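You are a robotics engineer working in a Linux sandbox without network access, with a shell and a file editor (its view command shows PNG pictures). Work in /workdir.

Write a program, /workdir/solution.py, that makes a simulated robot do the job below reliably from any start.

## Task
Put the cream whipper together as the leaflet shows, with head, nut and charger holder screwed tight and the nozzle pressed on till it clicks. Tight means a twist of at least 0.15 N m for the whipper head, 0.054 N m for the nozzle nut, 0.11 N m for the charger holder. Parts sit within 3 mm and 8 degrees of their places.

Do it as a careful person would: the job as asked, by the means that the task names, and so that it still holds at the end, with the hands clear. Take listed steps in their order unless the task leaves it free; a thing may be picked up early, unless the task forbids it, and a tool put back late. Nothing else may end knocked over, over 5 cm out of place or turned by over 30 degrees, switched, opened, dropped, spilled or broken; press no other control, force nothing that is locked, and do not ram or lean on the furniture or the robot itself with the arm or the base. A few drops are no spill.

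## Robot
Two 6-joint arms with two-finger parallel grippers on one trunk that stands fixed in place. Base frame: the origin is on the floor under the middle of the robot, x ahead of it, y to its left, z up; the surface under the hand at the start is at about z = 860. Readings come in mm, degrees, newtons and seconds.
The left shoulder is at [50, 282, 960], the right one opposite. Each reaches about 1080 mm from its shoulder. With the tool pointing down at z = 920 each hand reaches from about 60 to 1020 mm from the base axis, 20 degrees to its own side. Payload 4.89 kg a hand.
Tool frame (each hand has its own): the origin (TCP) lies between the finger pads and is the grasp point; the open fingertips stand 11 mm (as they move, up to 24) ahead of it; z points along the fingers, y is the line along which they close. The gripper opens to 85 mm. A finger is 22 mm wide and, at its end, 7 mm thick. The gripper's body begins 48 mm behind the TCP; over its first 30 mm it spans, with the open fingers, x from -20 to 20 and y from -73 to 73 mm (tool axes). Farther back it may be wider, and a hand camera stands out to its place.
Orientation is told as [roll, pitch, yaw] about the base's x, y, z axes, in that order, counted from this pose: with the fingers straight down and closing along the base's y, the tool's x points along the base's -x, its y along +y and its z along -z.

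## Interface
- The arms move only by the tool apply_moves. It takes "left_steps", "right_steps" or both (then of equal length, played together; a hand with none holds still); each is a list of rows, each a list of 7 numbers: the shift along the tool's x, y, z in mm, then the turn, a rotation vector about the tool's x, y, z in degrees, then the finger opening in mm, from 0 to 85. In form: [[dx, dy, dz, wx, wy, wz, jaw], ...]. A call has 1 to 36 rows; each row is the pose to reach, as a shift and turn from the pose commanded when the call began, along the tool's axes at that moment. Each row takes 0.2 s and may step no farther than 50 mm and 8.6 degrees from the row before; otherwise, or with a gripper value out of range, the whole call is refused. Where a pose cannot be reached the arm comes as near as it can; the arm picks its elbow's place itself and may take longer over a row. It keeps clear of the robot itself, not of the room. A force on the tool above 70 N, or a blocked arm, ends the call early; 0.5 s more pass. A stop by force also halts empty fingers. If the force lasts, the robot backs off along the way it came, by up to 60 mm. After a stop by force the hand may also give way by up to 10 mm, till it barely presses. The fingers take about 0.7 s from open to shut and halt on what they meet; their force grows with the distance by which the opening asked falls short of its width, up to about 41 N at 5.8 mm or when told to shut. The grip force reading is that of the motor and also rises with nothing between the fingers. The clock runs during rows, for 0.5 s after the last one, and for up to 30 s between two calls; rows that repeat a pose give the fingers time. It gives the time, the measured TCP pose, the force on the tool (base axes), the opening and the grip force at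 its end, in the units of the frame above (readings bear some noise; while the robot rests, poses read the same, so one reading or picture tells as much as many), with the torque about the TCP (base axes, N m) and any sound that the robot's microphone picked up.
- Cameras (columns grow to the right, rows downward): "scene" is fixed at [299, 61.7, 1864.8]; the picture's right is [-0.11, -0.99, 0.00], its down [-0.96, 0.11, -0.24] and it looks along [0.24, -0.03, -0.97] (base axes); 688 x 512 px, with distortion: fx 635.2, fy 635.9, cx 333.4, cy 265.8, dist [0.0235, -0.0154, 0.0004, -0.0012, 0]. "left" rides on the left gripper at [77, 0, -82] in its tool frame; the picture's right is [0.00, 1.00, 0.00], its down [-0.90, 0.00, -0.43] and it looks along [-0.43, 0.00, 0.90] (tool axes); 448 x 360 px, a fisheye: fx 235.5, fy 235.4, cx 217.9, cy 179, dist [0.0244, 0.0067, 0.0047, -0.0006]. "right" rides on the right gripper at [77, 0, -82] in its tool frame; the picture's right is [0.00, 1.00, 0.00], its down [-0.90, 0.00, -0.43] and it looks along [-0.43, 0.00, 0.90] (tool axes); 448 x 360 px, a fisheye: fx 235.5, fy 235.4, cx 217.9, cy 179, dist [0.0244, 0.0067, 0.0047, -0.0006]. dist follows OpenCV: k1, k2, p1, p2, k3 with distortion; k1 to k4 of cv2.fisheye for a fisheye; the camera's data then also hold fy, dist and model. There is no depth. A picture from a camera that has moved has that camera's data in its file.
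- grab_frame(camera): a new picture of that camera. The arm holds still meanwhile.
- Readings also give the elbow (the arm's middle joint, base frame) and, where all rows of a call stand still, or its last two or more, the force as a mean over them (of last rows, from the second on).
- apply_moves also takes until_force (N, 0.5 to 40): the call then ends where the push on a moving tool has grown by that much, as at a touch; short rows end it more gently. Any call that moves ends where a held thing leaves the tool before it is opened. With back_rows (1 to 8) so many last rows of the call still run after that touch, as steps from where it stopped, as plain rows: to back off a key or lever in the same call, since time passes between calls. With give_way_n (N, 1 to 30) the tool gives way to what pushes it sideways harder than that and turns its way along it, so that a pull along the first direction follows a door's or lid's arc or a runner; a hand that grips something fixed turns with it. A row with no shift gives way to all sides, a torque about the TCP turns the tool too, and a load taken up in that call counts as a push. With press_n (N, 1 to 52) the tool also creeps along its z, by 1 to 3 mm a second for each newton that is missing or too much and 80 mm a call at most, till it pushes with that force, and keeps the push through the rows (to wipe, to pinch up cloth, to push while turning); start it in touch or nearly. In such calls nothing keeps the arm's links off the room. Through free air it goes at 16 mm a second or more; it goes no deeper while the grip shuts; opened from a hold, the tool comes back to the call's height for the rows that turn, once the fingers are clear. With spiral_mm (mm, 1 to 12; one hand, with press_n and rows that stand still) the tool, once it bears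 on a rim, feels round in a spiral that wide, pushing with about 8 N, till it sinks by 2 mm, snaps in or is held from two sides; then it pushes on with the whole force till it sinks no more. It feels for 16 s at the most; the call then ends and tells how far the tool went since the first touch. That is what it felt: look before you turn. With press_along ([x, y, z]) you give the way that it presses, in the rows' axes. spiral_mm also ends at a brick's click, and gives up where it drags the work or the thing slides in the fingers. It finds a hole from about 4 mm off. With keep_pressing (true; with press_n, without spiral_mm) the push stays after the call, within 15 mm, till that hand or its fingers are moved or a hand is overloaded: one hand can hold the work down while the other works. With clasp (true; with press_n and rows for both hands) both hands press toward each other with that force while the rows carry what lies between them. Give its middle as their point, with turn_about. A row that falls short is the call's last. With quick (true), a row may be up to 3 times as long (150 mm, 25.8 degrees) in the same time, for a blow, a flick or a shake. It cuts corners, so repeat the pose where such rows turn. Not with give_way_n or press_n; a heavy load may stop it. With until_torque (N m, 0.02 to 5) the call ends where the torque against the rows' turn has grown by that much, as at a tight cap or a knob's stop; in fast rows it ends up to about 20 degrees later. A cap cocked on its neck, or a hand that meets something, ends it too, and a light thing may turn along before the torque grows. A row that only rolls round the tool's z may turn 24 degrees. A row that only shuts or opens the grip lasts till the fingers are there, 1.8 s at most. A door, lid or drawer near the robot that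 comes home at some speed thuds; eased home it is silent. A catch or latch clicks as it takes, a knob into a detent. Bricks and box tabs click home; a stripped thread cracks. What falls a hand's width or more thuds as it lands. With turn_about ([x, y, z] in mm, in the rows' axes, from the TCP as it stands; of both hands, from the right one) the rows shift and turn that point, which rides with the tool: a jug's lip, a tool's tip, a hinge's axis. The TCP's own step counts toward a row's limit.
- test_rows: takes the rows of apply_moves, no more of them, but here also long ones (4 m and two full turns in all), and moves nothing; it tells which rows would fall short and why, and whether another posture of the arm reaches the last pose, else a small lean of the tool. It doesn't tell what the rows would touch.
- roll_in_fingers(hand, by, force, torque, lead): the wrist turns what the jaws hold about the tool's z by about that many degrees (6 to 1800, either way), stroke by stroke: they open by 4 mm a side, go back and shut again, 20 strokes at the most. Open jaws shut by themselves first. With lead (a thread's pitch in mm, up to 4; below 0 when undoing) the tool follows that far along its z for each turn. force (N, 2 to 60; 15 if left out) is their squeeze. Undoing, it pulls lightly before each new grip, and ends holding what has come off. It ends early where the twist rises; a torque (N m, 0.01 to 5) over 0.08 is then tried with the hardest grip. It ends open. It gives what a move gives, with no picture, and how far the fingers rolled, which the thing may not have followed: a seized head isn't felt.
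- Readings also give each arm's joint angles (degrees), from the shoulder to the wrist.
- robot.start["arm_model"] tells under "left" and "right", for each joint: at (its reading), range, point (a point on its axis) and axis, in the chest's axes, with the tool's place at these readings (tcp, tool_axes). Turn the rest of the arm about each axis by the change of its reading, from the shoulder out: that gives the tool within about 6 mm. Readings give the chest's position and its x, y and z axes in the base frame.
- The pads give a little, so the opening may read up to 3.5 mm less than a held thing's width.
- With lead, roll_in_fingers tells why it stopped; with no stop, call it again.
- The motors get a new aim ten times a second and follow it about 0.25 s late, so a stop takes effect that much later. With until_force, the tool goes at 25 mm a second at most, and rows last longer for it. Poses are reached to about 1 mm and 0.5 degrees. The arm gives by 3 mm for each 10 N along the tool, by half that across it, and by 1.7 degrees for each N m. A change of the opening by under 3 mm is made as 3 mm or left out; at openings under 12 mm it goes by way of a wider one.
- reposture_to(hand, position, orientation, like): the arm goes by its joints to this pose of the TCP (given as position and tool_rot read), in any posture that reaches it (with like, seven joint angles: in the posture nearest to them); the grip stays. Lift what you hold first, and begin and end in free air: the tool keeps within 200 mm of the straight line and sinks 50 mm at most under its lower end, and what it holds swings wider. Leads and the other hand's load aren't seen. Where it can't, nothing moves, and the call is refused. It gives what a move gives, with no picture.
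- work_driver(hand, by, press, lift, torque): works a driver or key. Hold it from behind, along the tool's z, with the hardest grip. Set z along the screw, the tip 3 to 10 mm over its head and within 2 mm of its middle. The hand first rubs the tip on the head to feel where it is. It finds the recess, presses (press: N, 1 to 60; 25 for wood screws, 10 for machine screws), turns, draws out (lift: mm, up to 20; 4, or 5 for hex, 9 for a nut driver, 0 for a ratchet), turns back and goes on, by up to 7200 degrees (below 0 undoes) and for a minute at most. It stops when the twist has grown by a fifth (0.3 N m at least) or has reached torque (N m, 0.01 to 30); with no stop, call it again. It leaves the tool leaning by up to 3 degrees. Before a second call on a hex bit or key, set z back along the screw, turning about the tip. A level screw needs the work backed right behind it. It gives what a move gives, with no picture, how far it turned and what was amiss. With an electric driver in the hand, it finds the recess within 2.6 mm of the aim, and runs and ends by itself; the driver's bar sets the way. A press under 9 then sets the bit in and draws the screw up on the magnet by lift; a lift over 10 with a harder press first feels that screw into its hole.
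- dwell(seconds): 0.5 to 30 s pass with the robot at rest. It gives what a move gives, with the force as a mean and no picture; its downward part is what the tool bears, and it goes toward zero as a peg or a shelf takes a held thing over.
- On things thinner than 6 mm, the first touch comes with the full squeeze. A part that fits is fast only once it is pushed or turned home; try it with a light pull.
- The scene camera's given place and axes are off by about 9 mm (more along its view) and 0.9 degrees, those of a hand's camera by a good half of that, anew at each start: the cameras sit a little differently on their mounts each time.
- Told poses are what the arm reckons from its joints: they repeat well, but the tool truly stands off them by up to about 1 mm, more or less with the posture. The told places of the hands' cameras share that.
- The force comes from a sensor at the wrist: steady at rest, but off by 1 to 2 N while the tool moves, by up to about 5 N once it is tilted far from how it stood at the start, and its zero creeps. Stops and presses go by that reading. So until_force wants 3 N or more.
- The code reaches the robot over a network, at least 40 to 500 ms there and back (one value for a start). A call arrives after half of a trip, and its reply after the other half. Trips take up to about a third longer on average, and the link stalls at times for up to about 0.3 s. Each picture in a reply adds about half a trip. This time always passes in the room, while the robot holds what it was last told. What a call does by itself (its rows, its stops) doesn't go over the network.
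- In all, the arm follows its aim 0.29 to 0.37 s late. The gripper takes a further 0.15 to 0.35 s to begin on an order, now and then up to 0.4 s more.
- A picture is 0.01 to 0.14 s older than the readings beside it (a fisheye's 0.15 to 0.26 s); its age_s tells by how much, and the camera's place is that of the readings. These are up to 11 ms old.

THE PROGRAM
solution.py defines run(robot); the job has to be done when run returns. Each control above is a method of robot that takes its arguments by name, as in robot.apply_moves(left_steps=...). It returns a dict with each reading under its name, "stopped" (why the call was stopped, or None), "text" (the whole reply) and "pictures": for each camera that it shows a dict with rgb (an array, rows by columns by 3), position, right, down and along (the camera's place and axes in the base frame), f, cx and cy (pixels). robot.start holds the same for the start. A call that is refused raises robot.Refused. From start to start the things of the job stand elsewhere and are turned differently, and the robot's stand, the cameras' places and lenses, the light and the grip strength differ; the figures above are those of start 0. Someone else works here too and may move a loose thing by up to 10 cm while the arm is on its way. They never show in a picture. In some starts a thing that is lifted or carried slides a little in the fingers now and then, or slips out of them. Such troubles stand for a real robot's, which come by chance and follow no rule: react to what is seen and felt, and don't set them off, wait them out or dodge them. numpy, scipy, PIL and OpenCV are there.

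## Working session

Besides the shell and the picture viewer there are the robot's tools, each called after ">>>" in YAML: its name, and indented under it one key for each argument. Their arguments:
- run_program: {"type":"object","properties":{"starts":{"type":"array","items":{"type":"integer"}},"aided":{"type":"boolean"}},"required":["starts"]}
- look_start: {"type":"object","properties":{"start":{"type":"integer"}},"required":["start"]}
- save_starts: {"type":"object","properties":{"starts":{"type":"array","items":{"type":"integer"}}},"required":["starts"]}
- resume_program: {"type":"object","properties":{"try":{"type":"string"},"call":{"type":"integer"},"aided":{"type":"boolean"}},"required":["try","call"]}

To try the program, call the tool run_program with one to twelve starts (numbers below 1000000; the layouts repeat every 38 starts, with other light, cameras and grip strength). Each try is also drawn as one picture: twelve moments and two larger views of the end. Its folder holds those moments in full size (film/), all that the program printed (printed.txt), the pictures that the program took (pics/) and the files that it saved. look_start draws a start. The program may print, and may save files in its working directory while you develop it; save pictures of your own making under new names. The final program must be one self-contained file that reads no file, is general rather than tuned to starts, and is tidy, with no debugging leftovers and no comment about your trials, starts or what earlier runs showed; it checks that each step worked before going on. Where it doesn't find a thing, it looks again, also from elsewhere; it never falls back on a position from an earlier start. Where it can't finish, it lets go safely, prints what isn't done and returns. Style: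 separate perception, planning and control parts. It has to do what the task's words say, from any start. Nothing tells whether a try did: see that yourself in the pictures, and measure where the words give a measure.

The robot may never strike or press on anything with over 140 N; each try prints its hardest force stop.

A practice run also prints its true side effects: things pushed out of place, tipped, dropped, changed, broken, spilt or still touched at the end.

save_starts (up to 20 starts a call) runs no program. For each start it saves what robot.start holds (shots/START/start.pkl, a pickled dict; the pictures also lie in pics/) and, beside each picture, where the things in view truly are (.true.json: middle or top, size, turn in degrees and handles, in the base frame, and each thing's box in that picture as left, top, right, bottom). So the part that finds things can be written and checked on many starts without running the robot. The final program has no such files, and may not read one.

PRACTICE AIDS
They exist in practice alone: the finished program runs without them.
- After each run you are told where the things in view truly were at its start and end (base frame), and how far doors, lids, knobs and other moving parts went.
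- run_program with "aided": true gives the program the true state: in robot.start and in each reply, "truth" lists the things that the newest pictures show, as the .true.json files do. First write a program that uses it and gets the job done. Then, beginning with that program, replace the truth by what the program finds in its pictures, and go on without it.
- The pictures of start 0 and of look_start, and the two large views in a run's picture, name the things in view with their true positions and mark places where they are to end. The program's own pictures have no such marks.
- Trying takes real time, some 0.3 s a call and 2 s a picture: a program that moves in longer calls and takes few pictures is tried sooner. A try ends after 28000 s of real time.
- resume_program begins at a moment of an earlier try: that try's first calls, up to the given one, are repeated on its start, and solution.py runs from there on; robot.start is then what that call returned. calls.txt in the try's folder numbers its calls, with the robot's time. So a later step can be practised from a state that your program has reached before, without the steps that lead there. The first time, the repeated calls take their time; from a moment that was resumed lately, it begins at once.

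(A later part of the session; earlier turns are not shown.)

```bash
cd /workdir && sed -n 1,420p src/g_job.py
```

```text
class Cell:
    """Both arms at the table: gets them about and keeps the scene up to date by looking."""

    STATIONS = (330, 200, 65)

    def __init__(self, robot):
        self.link = Link(robot)
        self.arms = [Arm(self.link, "left"), Arm(self.link, "right")]
        self.scene, self.steadying = None, None

    def park(self, arm):
        place = parking(arm)
        if np.linalg.norm(arm.aim.p - place.p) > 20:
            arm.move(*([place] if self.scene is None else route(arm, self.scene, place)))

    def go(self, arm, goal):
        for other in self.arms:
            if other is not arm and self.steadying is None:
                self.park(other)
        arm.move(*route(arm, self.scene, goal), stride=45 if arm.load is None else 28)

    def other(self, arm):
        return self.arms[arm is self.arms[0]]

    def carry(self, arm, goal):
        """Brings a held part low across the board, then up and over the whipper."""
        for pose in (plan_ascent(arm, self.scene, goal), goal):
            if pose is not None:
                self.go(arm, pose)

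    def preshape(self, arm, opening):
        """Sets the empty jaws, higher up if they would meet something here."""
        if abs(arm.opening - opening) > 2:
            pose = headroom(arm, self.scene, opening)
            if pose.p[2] > arm.aim.p[2]:
                arm.move(pose)
            arm.set_jaw(opening)

    def steady(self, plan):
        """Holds the bottle from the side."""
        arm = plan.arm
        self.preshape(arm, 85)
        self.go(arm, plan.release)
        self.steadying, self.scene.steadying_arm = plan, [arm_skin(arm, plan.grasp, 2 * BOTTLE.radius)]
        if arm.feel(plan.release, plan.grasp.p - plan.release.p, force=8, pace=5):
            raise Setback("the fingers met something on the way to the bottle")
        if abs(arm.set_jaw(0) - 2 * BOTTLE.radius) > 4:
            raise Setback("the jaws did not close on the bottle")

    def release_bottle(self):
        plan = self.steadying
        if plan is not None:
            with contextlib.suppress(Setback):
                self.park(self.other(plan.arm))
            self.steadying, self.scene.steadying_arm = None, []
            plan.arm.set_jaw(85)
            plan.arm.move(plan.release, stride=15)

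    def views_from(self, arm, poses):
        views = []
        for pose in poses:
            self.go(arm, pose)
            views.append(arm.view())
        return views

    def find_table(self):
        """Finds the board from where the hands are, else from other places high above the table."""
        for x, y in [(None, None), (480, 260), (380, 300), (600, 220)]:
            if x is not None:
                for arm in self.arms:
                    arm.move(tool_pose([x, arm.side * y, 1210]))
            board = find_board([arm.view() for arm in self.arms])
            if board is not None:
                self.scene = Scene(board)
                return
        raise Impasse("the board with the gasket on its post is not to be seen")

    def sweep(self, arm, across=-25):
        """Views of the arm's own half of the board."""
        board, height = self.scene.board, self.scene.top + 65 - BOARD_TOP
        poses = [tool_pose(board.to_world([across, arm.side * y, height]), board.yaw) for y in self.STATIONS]
        return self.views_from(arm, [pose for pose in poses if arm.reaches(pose)])

    def set_up(self):
        """Finds the bottle, learns how both cameras sit from it, and finds the parts."""
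        scene = self.scene
        for across in (-25, 15, -60):
            views = {arm: self.sweep(arm, across) for arm in self.arms}
            _, bottle = best_of(search(views[arm], attitudes(BOTTLE), scene, []) for arm in self.arms)
            if bottle is not None and all(self.learn_mount(arm, bottle, views[arm]) for arm in self.arms[::-1]):
                break
        else:
            raise Impasse("the bottle is not to be seen")
        every_view = [view for arm in self.arms for view in views[arm]]
        self.update(every_view)
        for arm in self.arms:
            arm.mount = adjust_mount(views[arm], arm.mount, scene)
        scene.fixtures = find_fixtures(every_view, scene)

    def learn_mount(self, arm, bottle, views):
        """Calibrates a camera over the bottle and adds the views taken for it; False if no bottle is there."""
        bottle = self.scene.parts.get("bottle", bottle)
        above = bottle.pose.p + Z * (BOTTLE.height + 40)
        middle = -arm.side * arm.kinematics.solve(tool_pose(above))[5]
        close = self.views_from(arm, [tool_pose(above, middle + yaw) for yaw in (-120, 0, 120)])
        mount, bottle, share = calibrate(close, bottle)
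        if share < 0.55:
            self.scene.parts.pop("bottle", None)
            return False
        arm.mount, self.scene.parts["bottle"] = mount, bottle
        views += close
        for view in views:
            view.set_mount(mount)
        return True

    def update(self, views):
        """Brings the scene in line with views of the whole board; returns how well each loose part shows."""
        scene, scores = self.scene, {}
        score, landmark = find_whipper(views, scene)
        if score > SEEN:
            scene.move_whipper(landmark)
        known = scene.fixtures + [scene.parts[name] for name in scene.fitted]
        for name, shape in PARTS.items():
            if name not in scene.fitted:
                scores[name], thing = search(views, attitudes(shape), scene, known)
                scene.parts.pop(name, None)
                if scores[name] > SEEN:
                    scene.parts[name] = thing
                    known.append(thing)
        return scores

    def survey(self, across):
        return self.update([view for arm in self.arms for view in self.sweep(arm, across)])

    def look_at_part(self, arm, name):
        """Measures a loose part close up."""
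        scene, thing = self.scene, self.scene.parts[name]
        views = self.views_from(arm, viewpoints(arm, scene, thing, 2 if thing.standing else 3))
        score, seen = best_of(recognise(views, guesses, thing.middle, scene.floors(thing.middle), scene.others(name))
                              for guesses in attitudes(thing.shape))
        if score < SEEN:
            raise Lost(f"the {name} is no longer where it was")
        scene.parts[name] = seen

    def look_at_whipper(self, arm):
        """Measures the whipper close up; returns the views."""
        scene = self.scene
        for _ in range(3):
            before = scene.landmark
            views = self.views_from(arm, viewpoints(arm, scene, before, 2))
            score, seen = find_whipper(views, scene)
            if score < SEEN:
                break
            scene.move_whipper(seen)
            if flat_distance(seen.pose.p, before.pose.p) < 12:
                return views
        raise Lost("the whipper is no longer where it was")

    def whipper_has_moved(self, arm, view):
        """Whether one view past the held part shows the whipper off its place."""
        landmark, covers = self.scene.landmark, self.scene.on_landmark + [arm.load.carried_by(arm.pose)]
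        if view.sees(landmark.face, covers).mean() < 0.4:
            return False
        score, seen = track([view], landmark, covers, 5)
        return score < SEEN or flat_distance(seen.pose.p, landmark.pose.p) > 2.5


class Job:
    """Fits the parts one by one, checks each, and tries again where a step goes wrong."""

    TRIES = 12
    MOST_SLIDE = 7.0

    def __init__(self, cell):
        self.cell, self.scene, self.arm = cell, cell.scene, cell.arms[0]
        self.on_seat, self.way_back = False, None

    def bring_in(self):
        """Takes parts that lie at the board's very edge further in, before a jolt rolls them off."""
        for name in at_the_edge(self.scene):
            try:
                self.handle(name)
            except Setback as setback:
                print(f"{name}: {setback}")
            self.free_hands()

    def fit(self, name, on_seat=False):
        self.on_seat, lost = on_seat, False
        for attempt in range(self.TRIES):
            try:
                if lost or not (self.on_seat or name in self.scene.parts):
                    doubtful = self.cell.survey((-60, -25, 15)[attempt % 3]).get(name, 0) < CLEARLY_SEEN
                    self.on_seat = self.on_seat or (doubtful and attempt % 2 == 1)
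                if not self.on_seat and name in self.scene.parts:
                    if attempt:
                        self.check_part_beneath()
                    self.fetch(name)
                    self.insert(name)
                    self.secure(name)
                elif name == "gasket" and (lost or on_seat):
                    self.square_up()
                self.finish(name)
                return
            except Setback as setback:
                print(f"{name}: {setback}")
                lost = isinstance(setback, Lost) or (attempt > 1 and not self.on_seat)
                self.free_hands()
        raise Impasse(f"the {name} could not be fitted")

    def check_part_beneath(self):
        """Sees to it that the part fitted last, if it only lies in its seat, has not been knocked out of it."""
        if self.scene.fitted[-1] in LAID_IN:
            self.fit(self.scene.fitted[-1], on_seat=True)
            self.on_seat = False

    def fetch(self, name):
        if not any(self.handle(name) for _ in range(5)):
            raise Setback(f"the {name} does not come to stand")

    def handle(self, name):
        """Takes a loose part; True if it is now held ready for its seat, False if it was set down again."""
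        cell, plan = self.cell, plan_handling(self.cell.arms, self.scene, name)
        arm = self.arm = plan.arm
        cell.preshape(arm, 70)
        if plan.release is None:
            cell.look_at_whipper(arm)
        cell.look_at_part(arm, name)
        plan = plan_handling([arm], self.scene, name)
        try:
            self.hover(name, plan.grasp)
            self.check_still_there(name)
            self.take(name, plan.grasp)
        except Blocked:
            arm.missed_grasps = arm.missed_grasps[-2:] + [plan.grasp]
            raise
        self.way_back, arm.missed_grasps = plan.grasp, []
        self.withdraw(20)
        if plan.release is not None:
            self.set_down(plan.release)
        return plan.release is None

    def hover(self, name, grasp):
        """Brings the open fingers to just above a part."""
        thing = self.scene.parts[name]
        opening, top = grip_on(thing.seen_from(grasp)).opening, thing.top
        self.cell.preshape(self.arm, opening)
        self.cell.go(self.arm, grasp.shifted(way_up(grasp) * (top + 14 - grasp.to_world(Z * fingertip(opening))[2])))

    def check_still_there(self, name):
        views, thing, others = [self.arm.view()], self.scene.parts[name], self.scene.others(name)
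        score, seen = track(views, thing, others, 6)
        if score < FAINTLY_SEEN:
            raise Lost(f"the {name} is not under the fingers")
        if np.linalg.norm(seen.middle - thing.middle) > 3.5 and score > polish(views, thing, others)[0] + 0.12:
            self.scene.parts[name] = seen
            raise Setback(f"the {name} has shifted")

    def descend(self, grasp):
        arm, up = self.arm, way_up(grasp)
        drop = up * ((arm.aim.p - grasp.p) @ up)
        if arm.feel(grasp.shifted(drop), -drop, force=6, pace=4) or np.linalg.norm(arm.pose.p - grasp.p) > 4:
            arm.aim = arm.pose
            raise Blocked("the fingers did not get all the way down")

    def take(self, name, grasp):
        """Closes the jaws on a part from just above; returns the torque sensor's zero."""
        arm, grip, zero = self.arm, grip_on(self.scene.parts[name].seen_from(grasp)), self.arm.twist
        self.descend(grasp)
        zero = (zero + arm.twist) / 2
        if abs(arm.set_jaw(0) - grip.width) > grip.slack:
            raise Setback(f"the jaws did not close on the {name} as they should")
        self.scene.felt.clear()
        load = self.scene.remove(name).seen_from(arm.pose)
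        between_pads = load.pose.to_world(Z * load.pose.to_local(Z * 16)[2])
        arm.load = load.shifted(-Y * (between_pads[1] + grip.off_centre))
        return zero

    def let_go(self, opening=None):
        """Opens the jaws and enters the part in the scene where it was held."""
        arm, load = self.arm, self.arm.load
        self.scene.parts[load.shape.name], arm.load, self.way_back = load.carried_by(arm.pose), None, None
        arm.ease()
        arm.set_jaw(opening or grip_on(load).opening)

    def withdraw(self, height):
        arm = self.arm
        arm.follow([arm.aim.shifted(way_up(arm.aim) * height * share) for share in (0.1, 0.3, 0.6, 1)])

    def set_down(self, release):
        arm, name = self.arm, self.arm.load.shape.name
        self.cell.go(arm, release.shifted(Z * 20))
        arm.feel(release.shifted(Z * 12), -Z * 17)
        self.let_go()
        self.withdraw(self.scene.parts[name].top - BOARD_TOP + 15)

    def insert(self, name):
        """Carries the held part to its seat and lowers it until it bears."""
        cell, arm, seat = self.cell, self.arm, SEATS[name]
        seated = plan_insertion(arm, self.scene)
        cell.carry(arm, seated.shifted(Z * (seat.entry + CARRY_GAP)))
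        self.on_seat, view, as_taken = True, arm.view(), arm.load
        if name == "gasket":
            arm.load = find_held_ring(view, arm.load)
        moved = cell.whipper_has_moved(arm, view)
        if moved:
            cell.look_at_whipper(arm)
        if moved or arm.load is not as_taken:
            seated = plan_insertion(arm, self.scene)
            cell.go(arm, seated.shifted(Z * (seat.entry + CARRY_GAP)))
        if name == "gasket":
            arm.feel(seated.shifted(Z * (seat.entry + 8)), -Z * 8)
        else:
            self.find_hole(name, seated.shifted(Z * seat.touch))
        self.way_back = None

    def land(self, bearing_pose, rise):
        """Lowers the held part from that far above a pose; returns how much higher it came to bear."""
        arm, start = self.arm, bearing_pose.shifted(Z * rise)
        if arm.aim.p[2] < start.p[2]:
            arm.follow([arm.aim.at_height(start.p[2]), start])
        if not arm.feel(start, -Z * (rise + 5)) or arm.pose.p[2] < bearing_pose.p[2] - 3:
            raise Setback(f"the {arm.load.shape.name} did not meet its seat")
        return arm.pose.p[2] - bearing_pose.p[2]

    def find_hole(self, name, bearing_pose):
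        """Sets the held part on its seat.

        Where it lands too high it is on a rim or has slid in the fingers: landings close by tell which.
        """
        seat = SEATS[name]
        step = min(0.6 * (seat.rim - seat.touch), self.MOST_SLIDE)
        places = [bearing_pose] + [bearing_pose.shifted(radius * heading(angle))
                                   for radius, count in ((1.2, 6), (2.4, 9)) for angle in range(0, 360, 360 // count)]
        heights = []
        for place in places:
            heights.append(self.land(place, heights[-1] + 5.5 if heights else seat.entry - seat.touch + 9))
            if min(heights) < np.clip(max(heights) - step, step, self.MOST_SLIDE):
                break
        if min(heights) > self.MOST_SLIDE:
            raise Setback(f"the {name} does not go onto its seat")
        if min(heights) < heights[-1]:
            low = [place.p for place, height in zip(places, heights) if height < min(heights) + step / 2]
            if self.land(Pose(np.mean(low, axis=0), bearing_pose.R), heights[-1] + 3) > min(heights) + step:
                raise Setback(f"the {name} does not go onto its seat")

    def secure(self, name):
        """Sends the held part home from where it bears on its seat, and lets it go."""
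        if name in THREADS:
            self.run_down(name)
        else:
            if name == "nozzle":
                self.push_till_click((28, 36, 43))
            self.let_go(16 if name == "gasket" else None)
        self.withdraw(30)
        if name == "gasket":
            self.square_up()

    def run_down(self, name):
        """Screws the held part down, stroke by stroke, till it is snug.

        A thread beside the bottle's axis would swing the bottle about, so that is held once the thread has taken.
        """
        thread, home = THREADS[name], self.scene.home(name).pose.p
        gap = min(self.arm.load.carried_by(self.arm.pose).pose.p[2] - home[2], SEATS[name].touch)
        for count in itertools.count():
            arm, stroke = self.arm, self.arm.stroke(self.arm.angles)
            snug = arm.press(arm.rolled(stroke - 2, 12), self.push if count else thread.press, until_torque=thread.snug)
            gap -= thread.pitch * (stroke - arm.stroke(arm.angles)) / 360
            self.let_go()
            self.scene.seat(name, max(gap, 0))
            self.withdraw(thread.lift)
            if snug or gap < -2:
                return
            if count or SEATS[name].base == "bottle":
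                grasp = plan_regrip(arm, self.scene, name).grasp
                arm.roll_toward(grasp)
                self.take(name, grasp)
            else:
                self.withdraw(30)
                self.take_with_help(name, FULL_STROKE)

    @property
    def push(self):
        """The push on a part that is screwed; unless the bottle is held, that has to keep it from turning."""
        return 14 if self.cell.steadying is None else 5

    def take_with_help(self, name, stroke):
        """Grips a part on the whipper, with the other hand on the bottle if there is room; returns the twist's zero."""
        cell = self.cell
        plan = None if cell.steadying else plan_steadying(cell.arms, self.scene, name)
        if plan is not None:
            self.arm = cell.other(plan.arm)
            cell.steady(plan)
            cell.preshape(self.arm, 70)
            cell.look_at_whipper(self.arm)
        grasp = plan_regrip(self.arm, self.scene, name, stroke).grasp
        self.hover(name, grasp)
        return self.take(name, grasp)

    def push_till_click(self, forces):
        for force in forces:
            self.arm.press([self.arm.aim] * 6, force)
            if "snap" in self.cell.link.readings["text"]:
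                return

    def square_up(self):
        """Centres the gasket and the tube on the bottle's neck by two pinches across each other."""
        arm, width = self.arm, 2 * MOUTH.radius
        neck = self.scene.parts["bottle"].pose.p + Z * (BOTTLE.height - 6)
        first, second = plan_fingering(arm, self.scene, "gasket", neck, width, (0, -90))
        self.cell.preshape(arm, 70)
        self.cell.go(arm, first.shifted(Z * 28))
        self.descend(first)
        for pose in (first, second):
            arm.roll_toward(pose)
            arm.set_jaw(width - 3)
            arm.set_jaw(width + 14)
        self.withdraw(30)
```

```bash
cd /workdir && sed -n 420,530p src/g_job.py; cat src/f_arm.py
```

```text
    def touch_top(self, name):
        """Feels with shut fingertips how much too high a part sits on its seat; None if it isn't there."""
        arm, top = self.arm, self.scene.home(name).pose.p + Z * PARTS[name].height
        (pose,), rise = plan_fingering(arm, self.scene, name, top, 0), SEATS[name].entry + 5
        self.cell.preshape(arm, 0)
        self.cell.go(arm, pose.shifted(Z * rise))
        return arm.pose.p[2] - pose.p[2] if arm.feel(pose.shifted(Z * rise), -Z * (rise + 5)) else None

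    def inspect(self, name):
        """The part as it sits on the whipper, or None if it isn't there."""
        scene = self.scene
        scene.seat(name)
        self.cell.preshape(self.arm, 70)
        try:
            views = self.cell.look_at_whipper(self.arm)
        except Lost:
            if scene.landmark.shape.name == name:
                return None
            raise
        if name == "nut":
            high = self.touch_top(name)
            self.withdraw(20)
            return None if high is None else scene.parts[name].shifted(Z * high)
        return find_newest(views, scene)

    def finish(self, name):
        """Checks that a part sits as it should, and makes it tight if it is screwed."""
        self.on_seat = True
        scene, seen = self.scene, self.inspect(name)
        if seen is None:
            self.on_seat = False
            scene.remove(name)
            raise Lost(f"the {name} is not on the whipper")
        if np.linalg.norm(seen.middle - scene.home(name).middle) > 2.6 or seen.pose.axis[2] < np.cos(np.radians(6)):
            scene.parts[name] = seen
            self.mend(name)
            raise Setback(f"the {name} did not sit right")
        if name in THREADS and not self.tighten(name):
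            self.mend(name)
            raise Setback(f"the {name} did not come tight")

    def mend(self, name):
        """Works on a part that sits too high, askew or loose."""
        if name == "gasket":
            self.square_up()
        elif name == "nozzle":
            if self.touch_top(name) is not None:
                self.push_till_click((40, 52))
                self.arm.ease()
        elif name in THREADS:
            self.take_with_help(name, LAST_STROKE)
            back = self.arm.rolled(self.arm.stroke(self.arm.angles) - 330, 12)
            self.arm.press(back, self.push, until_torque=THREADS[name].tight)
            self.secure(name)
        else:
            grasp = plan_regrip(self.arm, self.scene, name, LAST_STROKE).grasp
            self.hover(name, grasp)
            self.take(name, grasp)
            self.withdraw(SEATS[name].entry + 10)
            self.insert(name)
            self.secure(name)

    def tighten(self, name):
        """Twists a snug part on in small steps; True if it came tight."""
        thread, zero, twists = THREADS[name], self.take_with_help(name, LAST_STROKE), [0.0]
        while twists[-1] < thread.tight and len(twists) < LAST_STROKE / 2:
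            self.arm.press(self.arm.rolled(2, 2), self.push)
            twists.append(self.arm.twist - zero)
        self.let_go()
        self.scene.seat(name)
        self.free_hands()
        return twists[-1] >= thread.tight or sorted(twists)[-4] >= thread.enough

    def free_hands(self):
        """Puts back what the hand holds, or leaves it on its seat, and draws the hands away."""
        arm = self.arm
        if arm.load is not None and self.way_back is not None:
            self.on_seat = False
            with contextlib.suppress(Setback):
                self.withdraw(SEATS[arm.load.shape.name].entry + 10)
                self.set_down(self.way_back)
        with contextlib.suppress(Setback):
            if arm.load is not None:
                arm.feel(arm.aim, Z * (TABLE_TOP - arm.load.carried_by(arm.aim).bottom), pace=2)
                self.let_go()
            elif arm.jaw < arm.opening - 2:
                arm.set_jaw(arm.opening + 12)
            self.withdraw(45)
            self.cell.release_bottle()


def run(robot):
    cell, to_do = Cell(robot), list(SEATS)
    try:
        cell.find_table()
        cell.set_up()
        job = Job(cell)
        job.bring_in()
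        while to_do:
            job.fit(to_do[0])
            to_do.pop(0)
        print("The whipper is put together.")
    except (Setback, Impasse) as reason:
        print(f"Stopped: {reason}. Not fitted: {', '.join(to_do)}.")
    for arm in cell.arms:
        with contextlib.suppress(Setback):
            cell.park(arm)

# ======================================================================================
# Control
# ======================================================================================

class Link:
    """The robot and its newest readings."""

    def __init__(self, robot):
        self.robot, self.readings = robot, dict(robot.start)

    def call(self, control, **arguments):
        try:
            reply = getattr(self.robot, control)(**arguments)
        except self.robot.Refused as refusal:
            raise Setback(f"{control} was refused: {refusal}") from refusal
        self.readings.update(reply)
        return reply


class Arm:
    """Moves, grips and takes pictures with one arm."""

    MAX_ROWS = 36
    GIVE = 0.48

    def __init__(self, link, name):
        self.link, self.name, self.side = link, name, 1 if name == "left" else -1
        chest = Pose(link.readings["chest position"], np.transpose(link.readings["chest axes"]))
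        self.kinematics = Kinematics(link.readings["arm_model"][name], chest)
        self.jaw, self.aim = 85.0, self.pose
        self.mount, self.load, self.twin = np.zeros(6), None, parked_twin(self)
        self.missed_grasps = []

    def reading(self, what):
        return np.array(self.link.readings[f"{self.name}_{what}"], float)

    @property
    def pose(self):
        return Pose(self.reading("position"),
                    Rotation.from_euler("xyz", self.reading("tool_rot"), degrees=True).as_matrix() @ TOOL_DOWN)

    @property
    def angles(self):
        return self.reading("joint angles")[Kinematics.JOINTS]

    @property
    def opening(self):
        return float(self.reading("grip_width"))

    @property
    def twist(self):
        return float(self.reading("ft_torque")[2])

    def reaches(self, pose):
        return self.kinematics.solve(pose) is not None

    def stroke(self, angles):
        """How far the wrist can still turn clockwise from these joint angles."""
        return 169.0 + self.side * angles[5]

    def follow(self, poses, rest=1, **options):
        """Plays tool poses as rows; returns why they were stopped, or None."""
        count = self.MAX_ROWS - rest
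        for first in range(0, len(poses), count):
            batch, base = poses[first:first + count], self.aim.inverse()
            rows = [[*map(float, step.p), *map(float, turn_vector(step.R)), self.jaw]
                    for step in (base @ pose for pose in batch + batch[-1:] * rest)]
            stopped = self.link.call("apply_moves", **{f"{self.name}_steps": rows}, **options)["stopped"]
            self.aim = self.pose if stopped else batch[-1]
            self.check_load(stopped)
            if stopped:
                return stopped
        return None

    def check_load(self, stopped):
        """Raises a setback if the jaws have lost what they held."""
        if self.load is None:
            return
        if self.opening < grip_on(self.load).width - 7:
            name, self.load = self.load.shape.name, None
            raise Setback(f"the {name} has slipped out")
        if stopped and "left the tool" in stopped:
            self.follow([self.aim], rest=3)

    def move(self, *goals, stride=45.0, twist=8.0):
        """Goes through free air, straight from goal to goal."""
        poses, start, angles = [], self.aim, self.angles
        for goal in goals:
            leg = self.kinematics.path(start, angles, goal, stride, twist)
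            if leg is None:
                raise Blocked(f"the {self.name} arm can't reach there")
            poses, start, angles = poses + leg, goal, self.kinematics.solve(goal)
        stopped = self.follow(poses)
        for _ in range(3):
            miss = goals[-1].inverse() @ self.pose
            off, askew = np.linalg.norm(miss.p), np.linalg.norm(turn_vector(miss.R))
            if not stopped and off < 1.3 and askew < 0.8:
                self.aim = self.aim @ Pose(0.3 * miss.p, turn(0.3 * turn_vector(miss.R)))
                break
            self.aim = self.pose
            if stopped or off > 10 or askew > 5:
                raise Blocked(f"the {self.name} arm was held up")
            stopped = self.follow([goals[-1]])

    def rolled(self, angle, pace):
        """Poses that roll the tool clockwise about its own axis."""
        count = max(1, int(np.ceil(abs(angle) / pace)))
        return [self.aim.spun(angle * k / count) for k in range(1, count + 1)]

    def roll_toward(self, goal):
        angle = self.stroke(self.angles) - self.stroke(self.kinematics.solve(goal))
        if self.follow(self.rolled(angle, 23)):
            raise Blocked(f"the {self.name} wrist was held up")

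    def set_jaw(self, opening):
        self.jaw = float(np.clip(opening, 0, 85))
        self.follow([self.aim], rest=0)
        return self.opening

    def feel(self, start, step, force=3.0, pace=1.2):
        """Creeps from a pose by a step in the base frame; True if it ended at a touch."""
        count = max(1, int(np.ceil(np.linalg.norm(step) / pace)))
        return bool(self.follow([start.shifted(step * k / count) for k in range(1, count + 1)], until_force=force))

    def press(self, poses, force, **options):
        """Plays rows while pushing along the tool; the push stays until the hand is eased."""
        stopped = self.follow(poses, press_n=force, **options)
        if not stopped:
            self.aim = self.aim.at_height(self.pose.p[2] - self.GIVE * self.reading("ft_force")[2])
        return stopped

    def ease(self):
        self.follow([self.aim.at_height(self.pose.p[2])])

    def view(self):
        picture = self.link.call("grab_frame", camera=self.name)["pictures"][self.name]
        return View(picture, self.mount, self.pose, self.opening)
```

```bash
cd /workdir && cat src/c_find.py
```

```text
FAINTLY_SEEN, SEEN, CLEARLY_SEEN = 0.2, 0.3, 0.45


def ramp(values, low, high):
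    return np.clip((values - low) / (high - low), 0, 1)


def colour_maps(rgb):
    """For each colour, how much each pixel looks like it and unlike the wood, from 0 to 1."""
    red, green, blue = cv2.split(np.log(cv2.GaussianBlur(rgb.astype(np.float32), (0, 0), 0.8) + 12))
    warm, lime, light = red - blue, 2 * green - red - blue, (red + green + blue) / 3
    wood = (warm > 0.12) & (lime > 0) & (light > np.median(light)) | (light == light.max())
    pale = 1 - warm / max(np.median(warm[wood]), 0.12)
    lime, light = lime - np.median(lime[wood]), light - np.median(light[wood])
    return {"red": ramp(-lime, 0.15, 0.45),
            "gold": ramp(lime, 0.06, 0.22),
            "black": ramp(pale, -0.3, 0.3) * ramp(-light, 0.4, 0.9),
            "white": ramp(pale, 0.1, 0.85) * ramp(light, -0.5, 0.0) * ramp(-lime, -0.02, 0.07),
            "steel": ramp(pale, 0.0, 0.7) * ramp(light, -1.2, -0.6) * ramp(-lime, -0.02, 0.07)}


def edge_field(tones):
    """Each pixel's edge direction as a doubled angle, about 1 long where the edge is clear."""
    dx, dy = (cv2.Sobel(tones, cv2.CV_32F, *order, scale=1 / 8) for order in ((1, 0), (0, 1)))
    xx, yy, xy = (dx * dx).sum(axis=2), (dy * dy).sum(axis=2), (dx * dy).sum(axis=2)
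    return cv2.merge([xx - yy, 2 * xy]) / (xx + yy + 36)[..., None]


def sample(image, pixels):
    return cv2.remap(image, pixels.astype(np.float32), None, cv2.INTER_LINEAR, borderMode=cv2.BORDER_REPLICATE)


def halo(pixels, width=3.0, count=32):
    """Pixels round the hull of the given ones, and for each the nearest given one."""
    hull = cv2.convexHull(pixels.astype(np.float32))[:, 0]
    hull = np.vstack([hull, hull[:1]])
    run = np.concatenate([[0], np.cumsum(np.linalg.norm(np.diff(hull, axis=0), axis=1))])
    ring = np.column_stack([np.interp(np.linspace(0, run[-1], count, endpoint=False), run, c) for c in hull.T])
    out = unit(np.roll(ring, -1, axis=0) - np.roll(ring, 1, axis=0))[:, ::-1] * [1, -1]
    return ring + width * out, np.linalg.norm(ring[:, None] - pixels, axis=2).argmin(axis=1)


def evidence(view, thing, shifts, others):
    """How well the thing, moved by each shift, agrees with the view, and how much the view counts."""
    points, pixels, normals = view.outline(thing, others)
    face = thing.face[view.sees(thing.face, others)]
    if len(points) < 10 or len(face) < 12:
        return 0.0, 0.0

    def moved(points, pixels):
        rates = np.stack([view.project(points + axis) - view.project(points) for axis in (X, Y, Z)])
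        return pixels + np.tensordot(shifts, rates, 1)

    doubled = np.column_stack([normals[:, 0] ** 2 - normals[:, 1] ** 2, 2 * normals[:, 0] * normals[:, 1]])
    lines = (sample(view.edge_field, moved(points, pixels)) * doubled).sum(axis=2).mean(axis=1)
    weight = (len(face) / len(thing.shape.face)) ** 2 / view.pixel_size(thing.middle) ** 2
    if thing.shape.colour == "wood":
        return lines, weight
    colour, (around, nearest) = view.colours[thing.shape.colour], halo(pixels)
    inside = sample(colour, moved(face, view.project(face))).mean(axis=1)
    outside = sample(colour, moved(points[nearest], around)).mean(axis=1)
    return 0.65 * lines + 0.35 * (inside - outside) / (1.2 - outside), weight


def match(views, things, reach, others=(), plane=(X, Y)):
    """Slides each guess over a plane; returns (score, thing) for each, the best first."""
    step = max(0.7, 1.4 * min(view.pixel_size(things[0].middle) for view in views))
    ticks = step * np.arange(-np.ceil(reach / step), np.ceil(reach / step) + 1)
    shifts = np.array(list(itertools.product(ticks, repeat=len(plane)))) @ np.array(plane)
    results = []
    for thing in things:
        found = [evidence(view, thing, shifts, others) for view in views]
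        scores = sum(score * weight for score, weight in found) / (sum(weight for _, weight in found) + 0.1)
        results.append((float(np.max(scores)), thing.shifted(shifts[np.argmax(scores)])))
    return sorted(results, key=lambda result: -result[0])


def spots(views, guesses, grid, others, count):
    """(score, place) where on a level grid the colour of a part, guessed at the origin, shows best."""
    cell = np.linalg.norm(grid[0, 1] - grid[0, 0])
    face = np.vstack([guess.face for guess in guesses])
    points, total, weights = grid + Z * face[:, 2].mean(), 0.0, 0.0
    for view in views:
        pixels = view.project(points)
        weight = sample(view.free_pixels(others), pixels) * view.in_picture(pixels)
        weight *= (view.focal[0] / np.linalg.norm(points - view.camera.p, axis=2)) ** 2
        total += weight * np.log(sample(view.colours[guesses[0].shape.colour], pixels) + 0.1)
        weights += weight
    shown = np.exp((total + 0.05 * np.log(0.1)) / (weights + 0.05)).astype(np.float32) - 0.1
    radii = np.hypot(face[:, 0], face[:, 1]) / cell
    size = 2 * int(max(radii.max(), guesses[0].shape.radius / cell)) + 5
    offsets = np.mgrid[-size:size + 1, -size:size + 1]
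    rings = np.hypot(*offsets)
    kernel = (np.exp(-(rings[..., None] - radii) ** 2) / (radii + 1)).sum(axis=2)
    strokes = [(np.abs(np.tensordot(heading(angle)[:2], offsets, 1)) < 0.6) & (rings < 0.7 * size)
               for angle in range(0, 180, 15)]
    ground = np.max([cv2.morphologyEx(shown, cv2.MORPH_OPEN, stroke.astype(np.uint8)) for stroke in strokes], axis=0)
    score = cv2.filter2D((shown - ground) / (1.2 - ground), -1, kernel / kernel.sum())
    peaks = (score == cv2.dilate(score, np.ones((size // 2,) * 2, np.uint8))) & (score > 0.02)
    return sorted(zip(score[peaks], grid[peaks]), key=lambda spot: -spot[0])[:count]


def level_grid(frame, half, step=2.5):
    a, b = (np.arange(-h, h + 1, step) for h in half)
    return frame.to_world(np.stack(np.meshgrid(a, b, [0.0]), axis=-1)[:, :, 0])


def find_board(views):
    """The board's pose, told by the gasket on its post and by the board's edges, or None."""
    grid = level_grid(Pose([520, 0, BOARD_TOP + POST.height]), (320, 560))
    results = [(0.9, None)]
    for view in views:
        for _, spot in spots([view], [Thing(GASKET, Pose())], grid, (), 3):
            score, gasket = match([view], [Thing(GASKET, Pose(spot))], 8)[0]
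            if score > SEEN:
                boards = [Thing(BOARD, upright(gasket.pose.at_height(BOARD_TOP).p, yaw) @ Pose(-POST_AT))
                          for yaw in np.arange(-30, 30.1, 0.75)]
                lines, board = match(views, boards, 8)[0]
                results.append((score + 2 * lines, board.pose))
    return best_of(results)[1]


def attitudes(shape):
    """Lists of guesses at the origin, one list for each way in which the part can rest, the likeliest first."""
    standing = [Thing(shape, upright([0, 0, 0], yaw)) for yaw in range(0, 360, 15 if shape.name == "head" else 360)]
    yield standing
    if shape is GASKET:
        yield [standing[0].shifted(Z * POST.height)]
    if shape.name in ROLLING:
        yield [lying(shape, np.zeros(3), azimuth) for azimuth in range(0, 360, 12)]
    if shape.name in FLAT_TOPPED:
        yield [Thing(shape, along(Z * shape.skin[:, 2].max(), -Z))]


def polish(views, thing, others):
    """(score, thing) of the best fit of a thing that is known to within about 2 mm."""
    if thing.shape is HEAD and not thing.standing:
        thing = match(views, [thing.spun(angle) for angle in range(0, 360, 10)], 0, others)[0][1]
    freedoms = [slide(X, 4), slide(Y, 4), slide(Z, 0.3)] + [swing(Z, 8)] * thing.has_heading
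    (fit,), _, _ = refine(views, [thing], freedoms, others, spans=(3, 2, 1.5, 1.5))
    return match(views, [fit], 0, others)[0][0], Thing(thing.shape, fit.pose.at_height(thing.pose.p[2]))


def best_of(results):
    return max(results, key=lambda result: result[0], default=(0.0, None))


def track(views, thing, others, reach):
    """(score, thing) for a thing that may have shifted a little since it was last seen."""
    angles = (-16, -8, 0, 8, 16) if thing.has_heading else (0,)
    guesses = [Thing(thing.shape, thing.pose.turned(Z * angle, thing.middle)) for angle in angles]
    return polish(views, match(views, guesses, reach, others)[0][1], others)


def recognise(views, guesses, spot, floors, others):
    """(score, thing) for the best of the guesses, set down near a spot on one of the floors."""
    placed = [guess.shifted([*spot[:2], floor]) for guess in guesses for floor in floors]
    ranked = match(views, placed, max(9, 0.3 * guesses[0].shape.height * (not guesses[0].standing)), others)
    turned_round = [result for result in ranked if result[1].pose.axis @ ranked[0][1].pose.axis < -0.9]
    return best_of(polish(views, thing, others) for _, thing in ranked[:2] + turned_round[:1])


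def search(views, ways, scene, others, height=None):
    """(score, thing) for a part resting in one of these ways anywhere on and round the board, or at that height."""
    grid = level_grid((scene.board @ Pose([-20, 0, 0])).at_height(height or BOARD_TOP), (175, 450))
    results = []
    for guesses in ways:
        found = spots(views, guesses, grid, others, 4)
        for shown, spot in found:
            if shown > 0.3 * found[0][0]:
                score, thing = recognise(views, guesses, spot, [height] if height else scene.floors(spot), others)
                results.append((score + 0.3 * shown, thing))
    return best_of(results)


def find_fixtures(views, scene):
    """The post, told by the gasket while that lies on it, and the wooden ring."""
    post, ring = scene.fixtures
    gasket = scene.parts.get("gasket", post)
    if flat_distance(gasket.pose.p, post.pose.p) < 25:
        post = Thing(POST, gasket.pose.at_height(BOARD_TOP))
    score, seen = track(views, ring, scene.others("ring"), 18)
    return [post, seen if score > SEEN else ring]


def find_whipper(views, scene):
    """(score, thing) for the part that marks the whipper, wherever that now stands."""
    landmark, covers = scene.landmark, scene.on_landmark
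    score, seen = track(views, landmark, covers, 6)
    if score < CLEARLY_SEEN:
        _, far = search(views, [next(attitudes(joined(landmark, covers)))], scene, [], landmark.pose.p[2])
        better, far = (0.0, None) if far is None else polish(views, far, [])
        if better > max(score + 0.05, SEEN + 0.05):
            return better, Thing(landmark.shape, far.pose)
    return score, seen


def gauge(views, thing, others, rise):
    """(score, thing) for a part near its seat that may sit too high, off centre or askew."""
    guesses = [thing.shifted(Z * height) for height in np.arange(0, rise, 1.5)]
    freedoms = [slide(X, 3), slide(Y, 3), slide(Z, 3), swing(X, 2), swing(Y, 2)]
    fits = [refine(views, [guess], freedoms + [swing(Z, 8)] * (thing.shape is HEAD), others)[0][0]
            for _, guess in match(views, guesses, 3, others)[:2]]
    return match(views, fits, 0, others)[0]


def find_held_ring(view, load):
    """The gasket in the tool's frame: as it was taken, unless the view shows that it has slid or drooped."""
    ring, (sideways, closing, _) = load.carried_by(view.tool), view.tool.R.T
    pinch = ring.middle + closing * GRIPS["gasket"].off_centre
    guesses = [Thing(GASKET, ring.pose.turned(sideways * droop, pinch).turned(closing * twist, pinch))
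               for droop in range(-80, 1, 8) for twist in range(-32, 33, 8)]
    freedoms = [slide(X, 3), slide(Y, 3), swing(X, 3), swing(Y, 3)]
    fits = [refine([view], [guess], freedoms)[0][0] for _, guess in match([view], guesses, 12)[:3]]
    score, seen = match([view], fits, 0)[0]
    slid = np.linalg.norm(seen.middle - ring.middle) > 1.5 or seen.pose.axis @ ring.pose.axis < np.cos(np.radians(6))
    return seen.seen_from(view.tool) if slid and score > SEEN else load


def find_newest(views, scene):
    """The part fitted last as the views show it, or None if they rather show the whipper without it."""
    *earlier, previous, newest = (scene.parts[name] for name in scene.fitted)
    name = newest.shape.name
    around = [thing for thing in earlier + [previous] if thing.shape.name not in COVERED_BY.get(name, ())]
    score, seen = gauge(views, newest, around, min(SEATS[name].entry, 14))
    return seen if score > max(SEEN, track(views, previous, earlier, 3)[0] - 0.08) else None


def calibrate(views, bottle):
    """Finds how a hand's camera truly sits from views of the bottle's mouth all round.

    Returns that mount, the bottle, and the share of the mouth's outline that lies on edges.
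    """
    mouth = Thing(MOUTH, bottle.pose.shifted(Z * BOTTLE.height))
    fits = [[match([view], [mouth.shifted(unit(view.camera.p - mouth.middle) * nearer)], 26)[0] for view in views]
            for nearer in range(-24, 25, 4)]
    best = max(fits, key=lambda fit: sum(score for score, _ in fit))
    seen = [view.camera.to_local(thing.pose.p) for view, (_, thing) in zip(views, best)]

    def misses(values):
        for view in views:
            view.set_mount(values[:6])
        true = mouth.pose.p + [*values[6:], 0]
        return np.concatenate([view.camera.to_local(true) - point for view, point in zip(views, seen)]
                              + [values[:6] / MOUNT_DOUBT / 2])

    values = least_squares(misses, np.zeros(8), loss="soft_l1").x
    (mouth,), (share,), mount = refine(views, [mouth.shifted([*values[6:], 0])], [slide(X, 5), slide(Y, 5)],
                                       spans=(3, 2, 2, 1.5, 1.5), mount=values[:6])
    return mount, Thing(BOTTLE, mouth.pose.at_height(BOARD_TOP)), share


def adjust_mount(views, mount, scene):
    """Refines a mount, its lean above all, on the round parts that show sharp edges."""
    things = [Thing(MOUTH, scene.parts["bottle"].pose.shifted(Z * BOTTLE.height))]
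    things += [scene.parts[name] for name in ("gasket", "tube") if name in scene.parts]
    others = [scene.parts[name] for name in ("head", "holder", "charger") if name in scene.parts]
    return refine(views, things, [slide(X, 5), slide(Y, 5)], others, mount=mount)[2]
```

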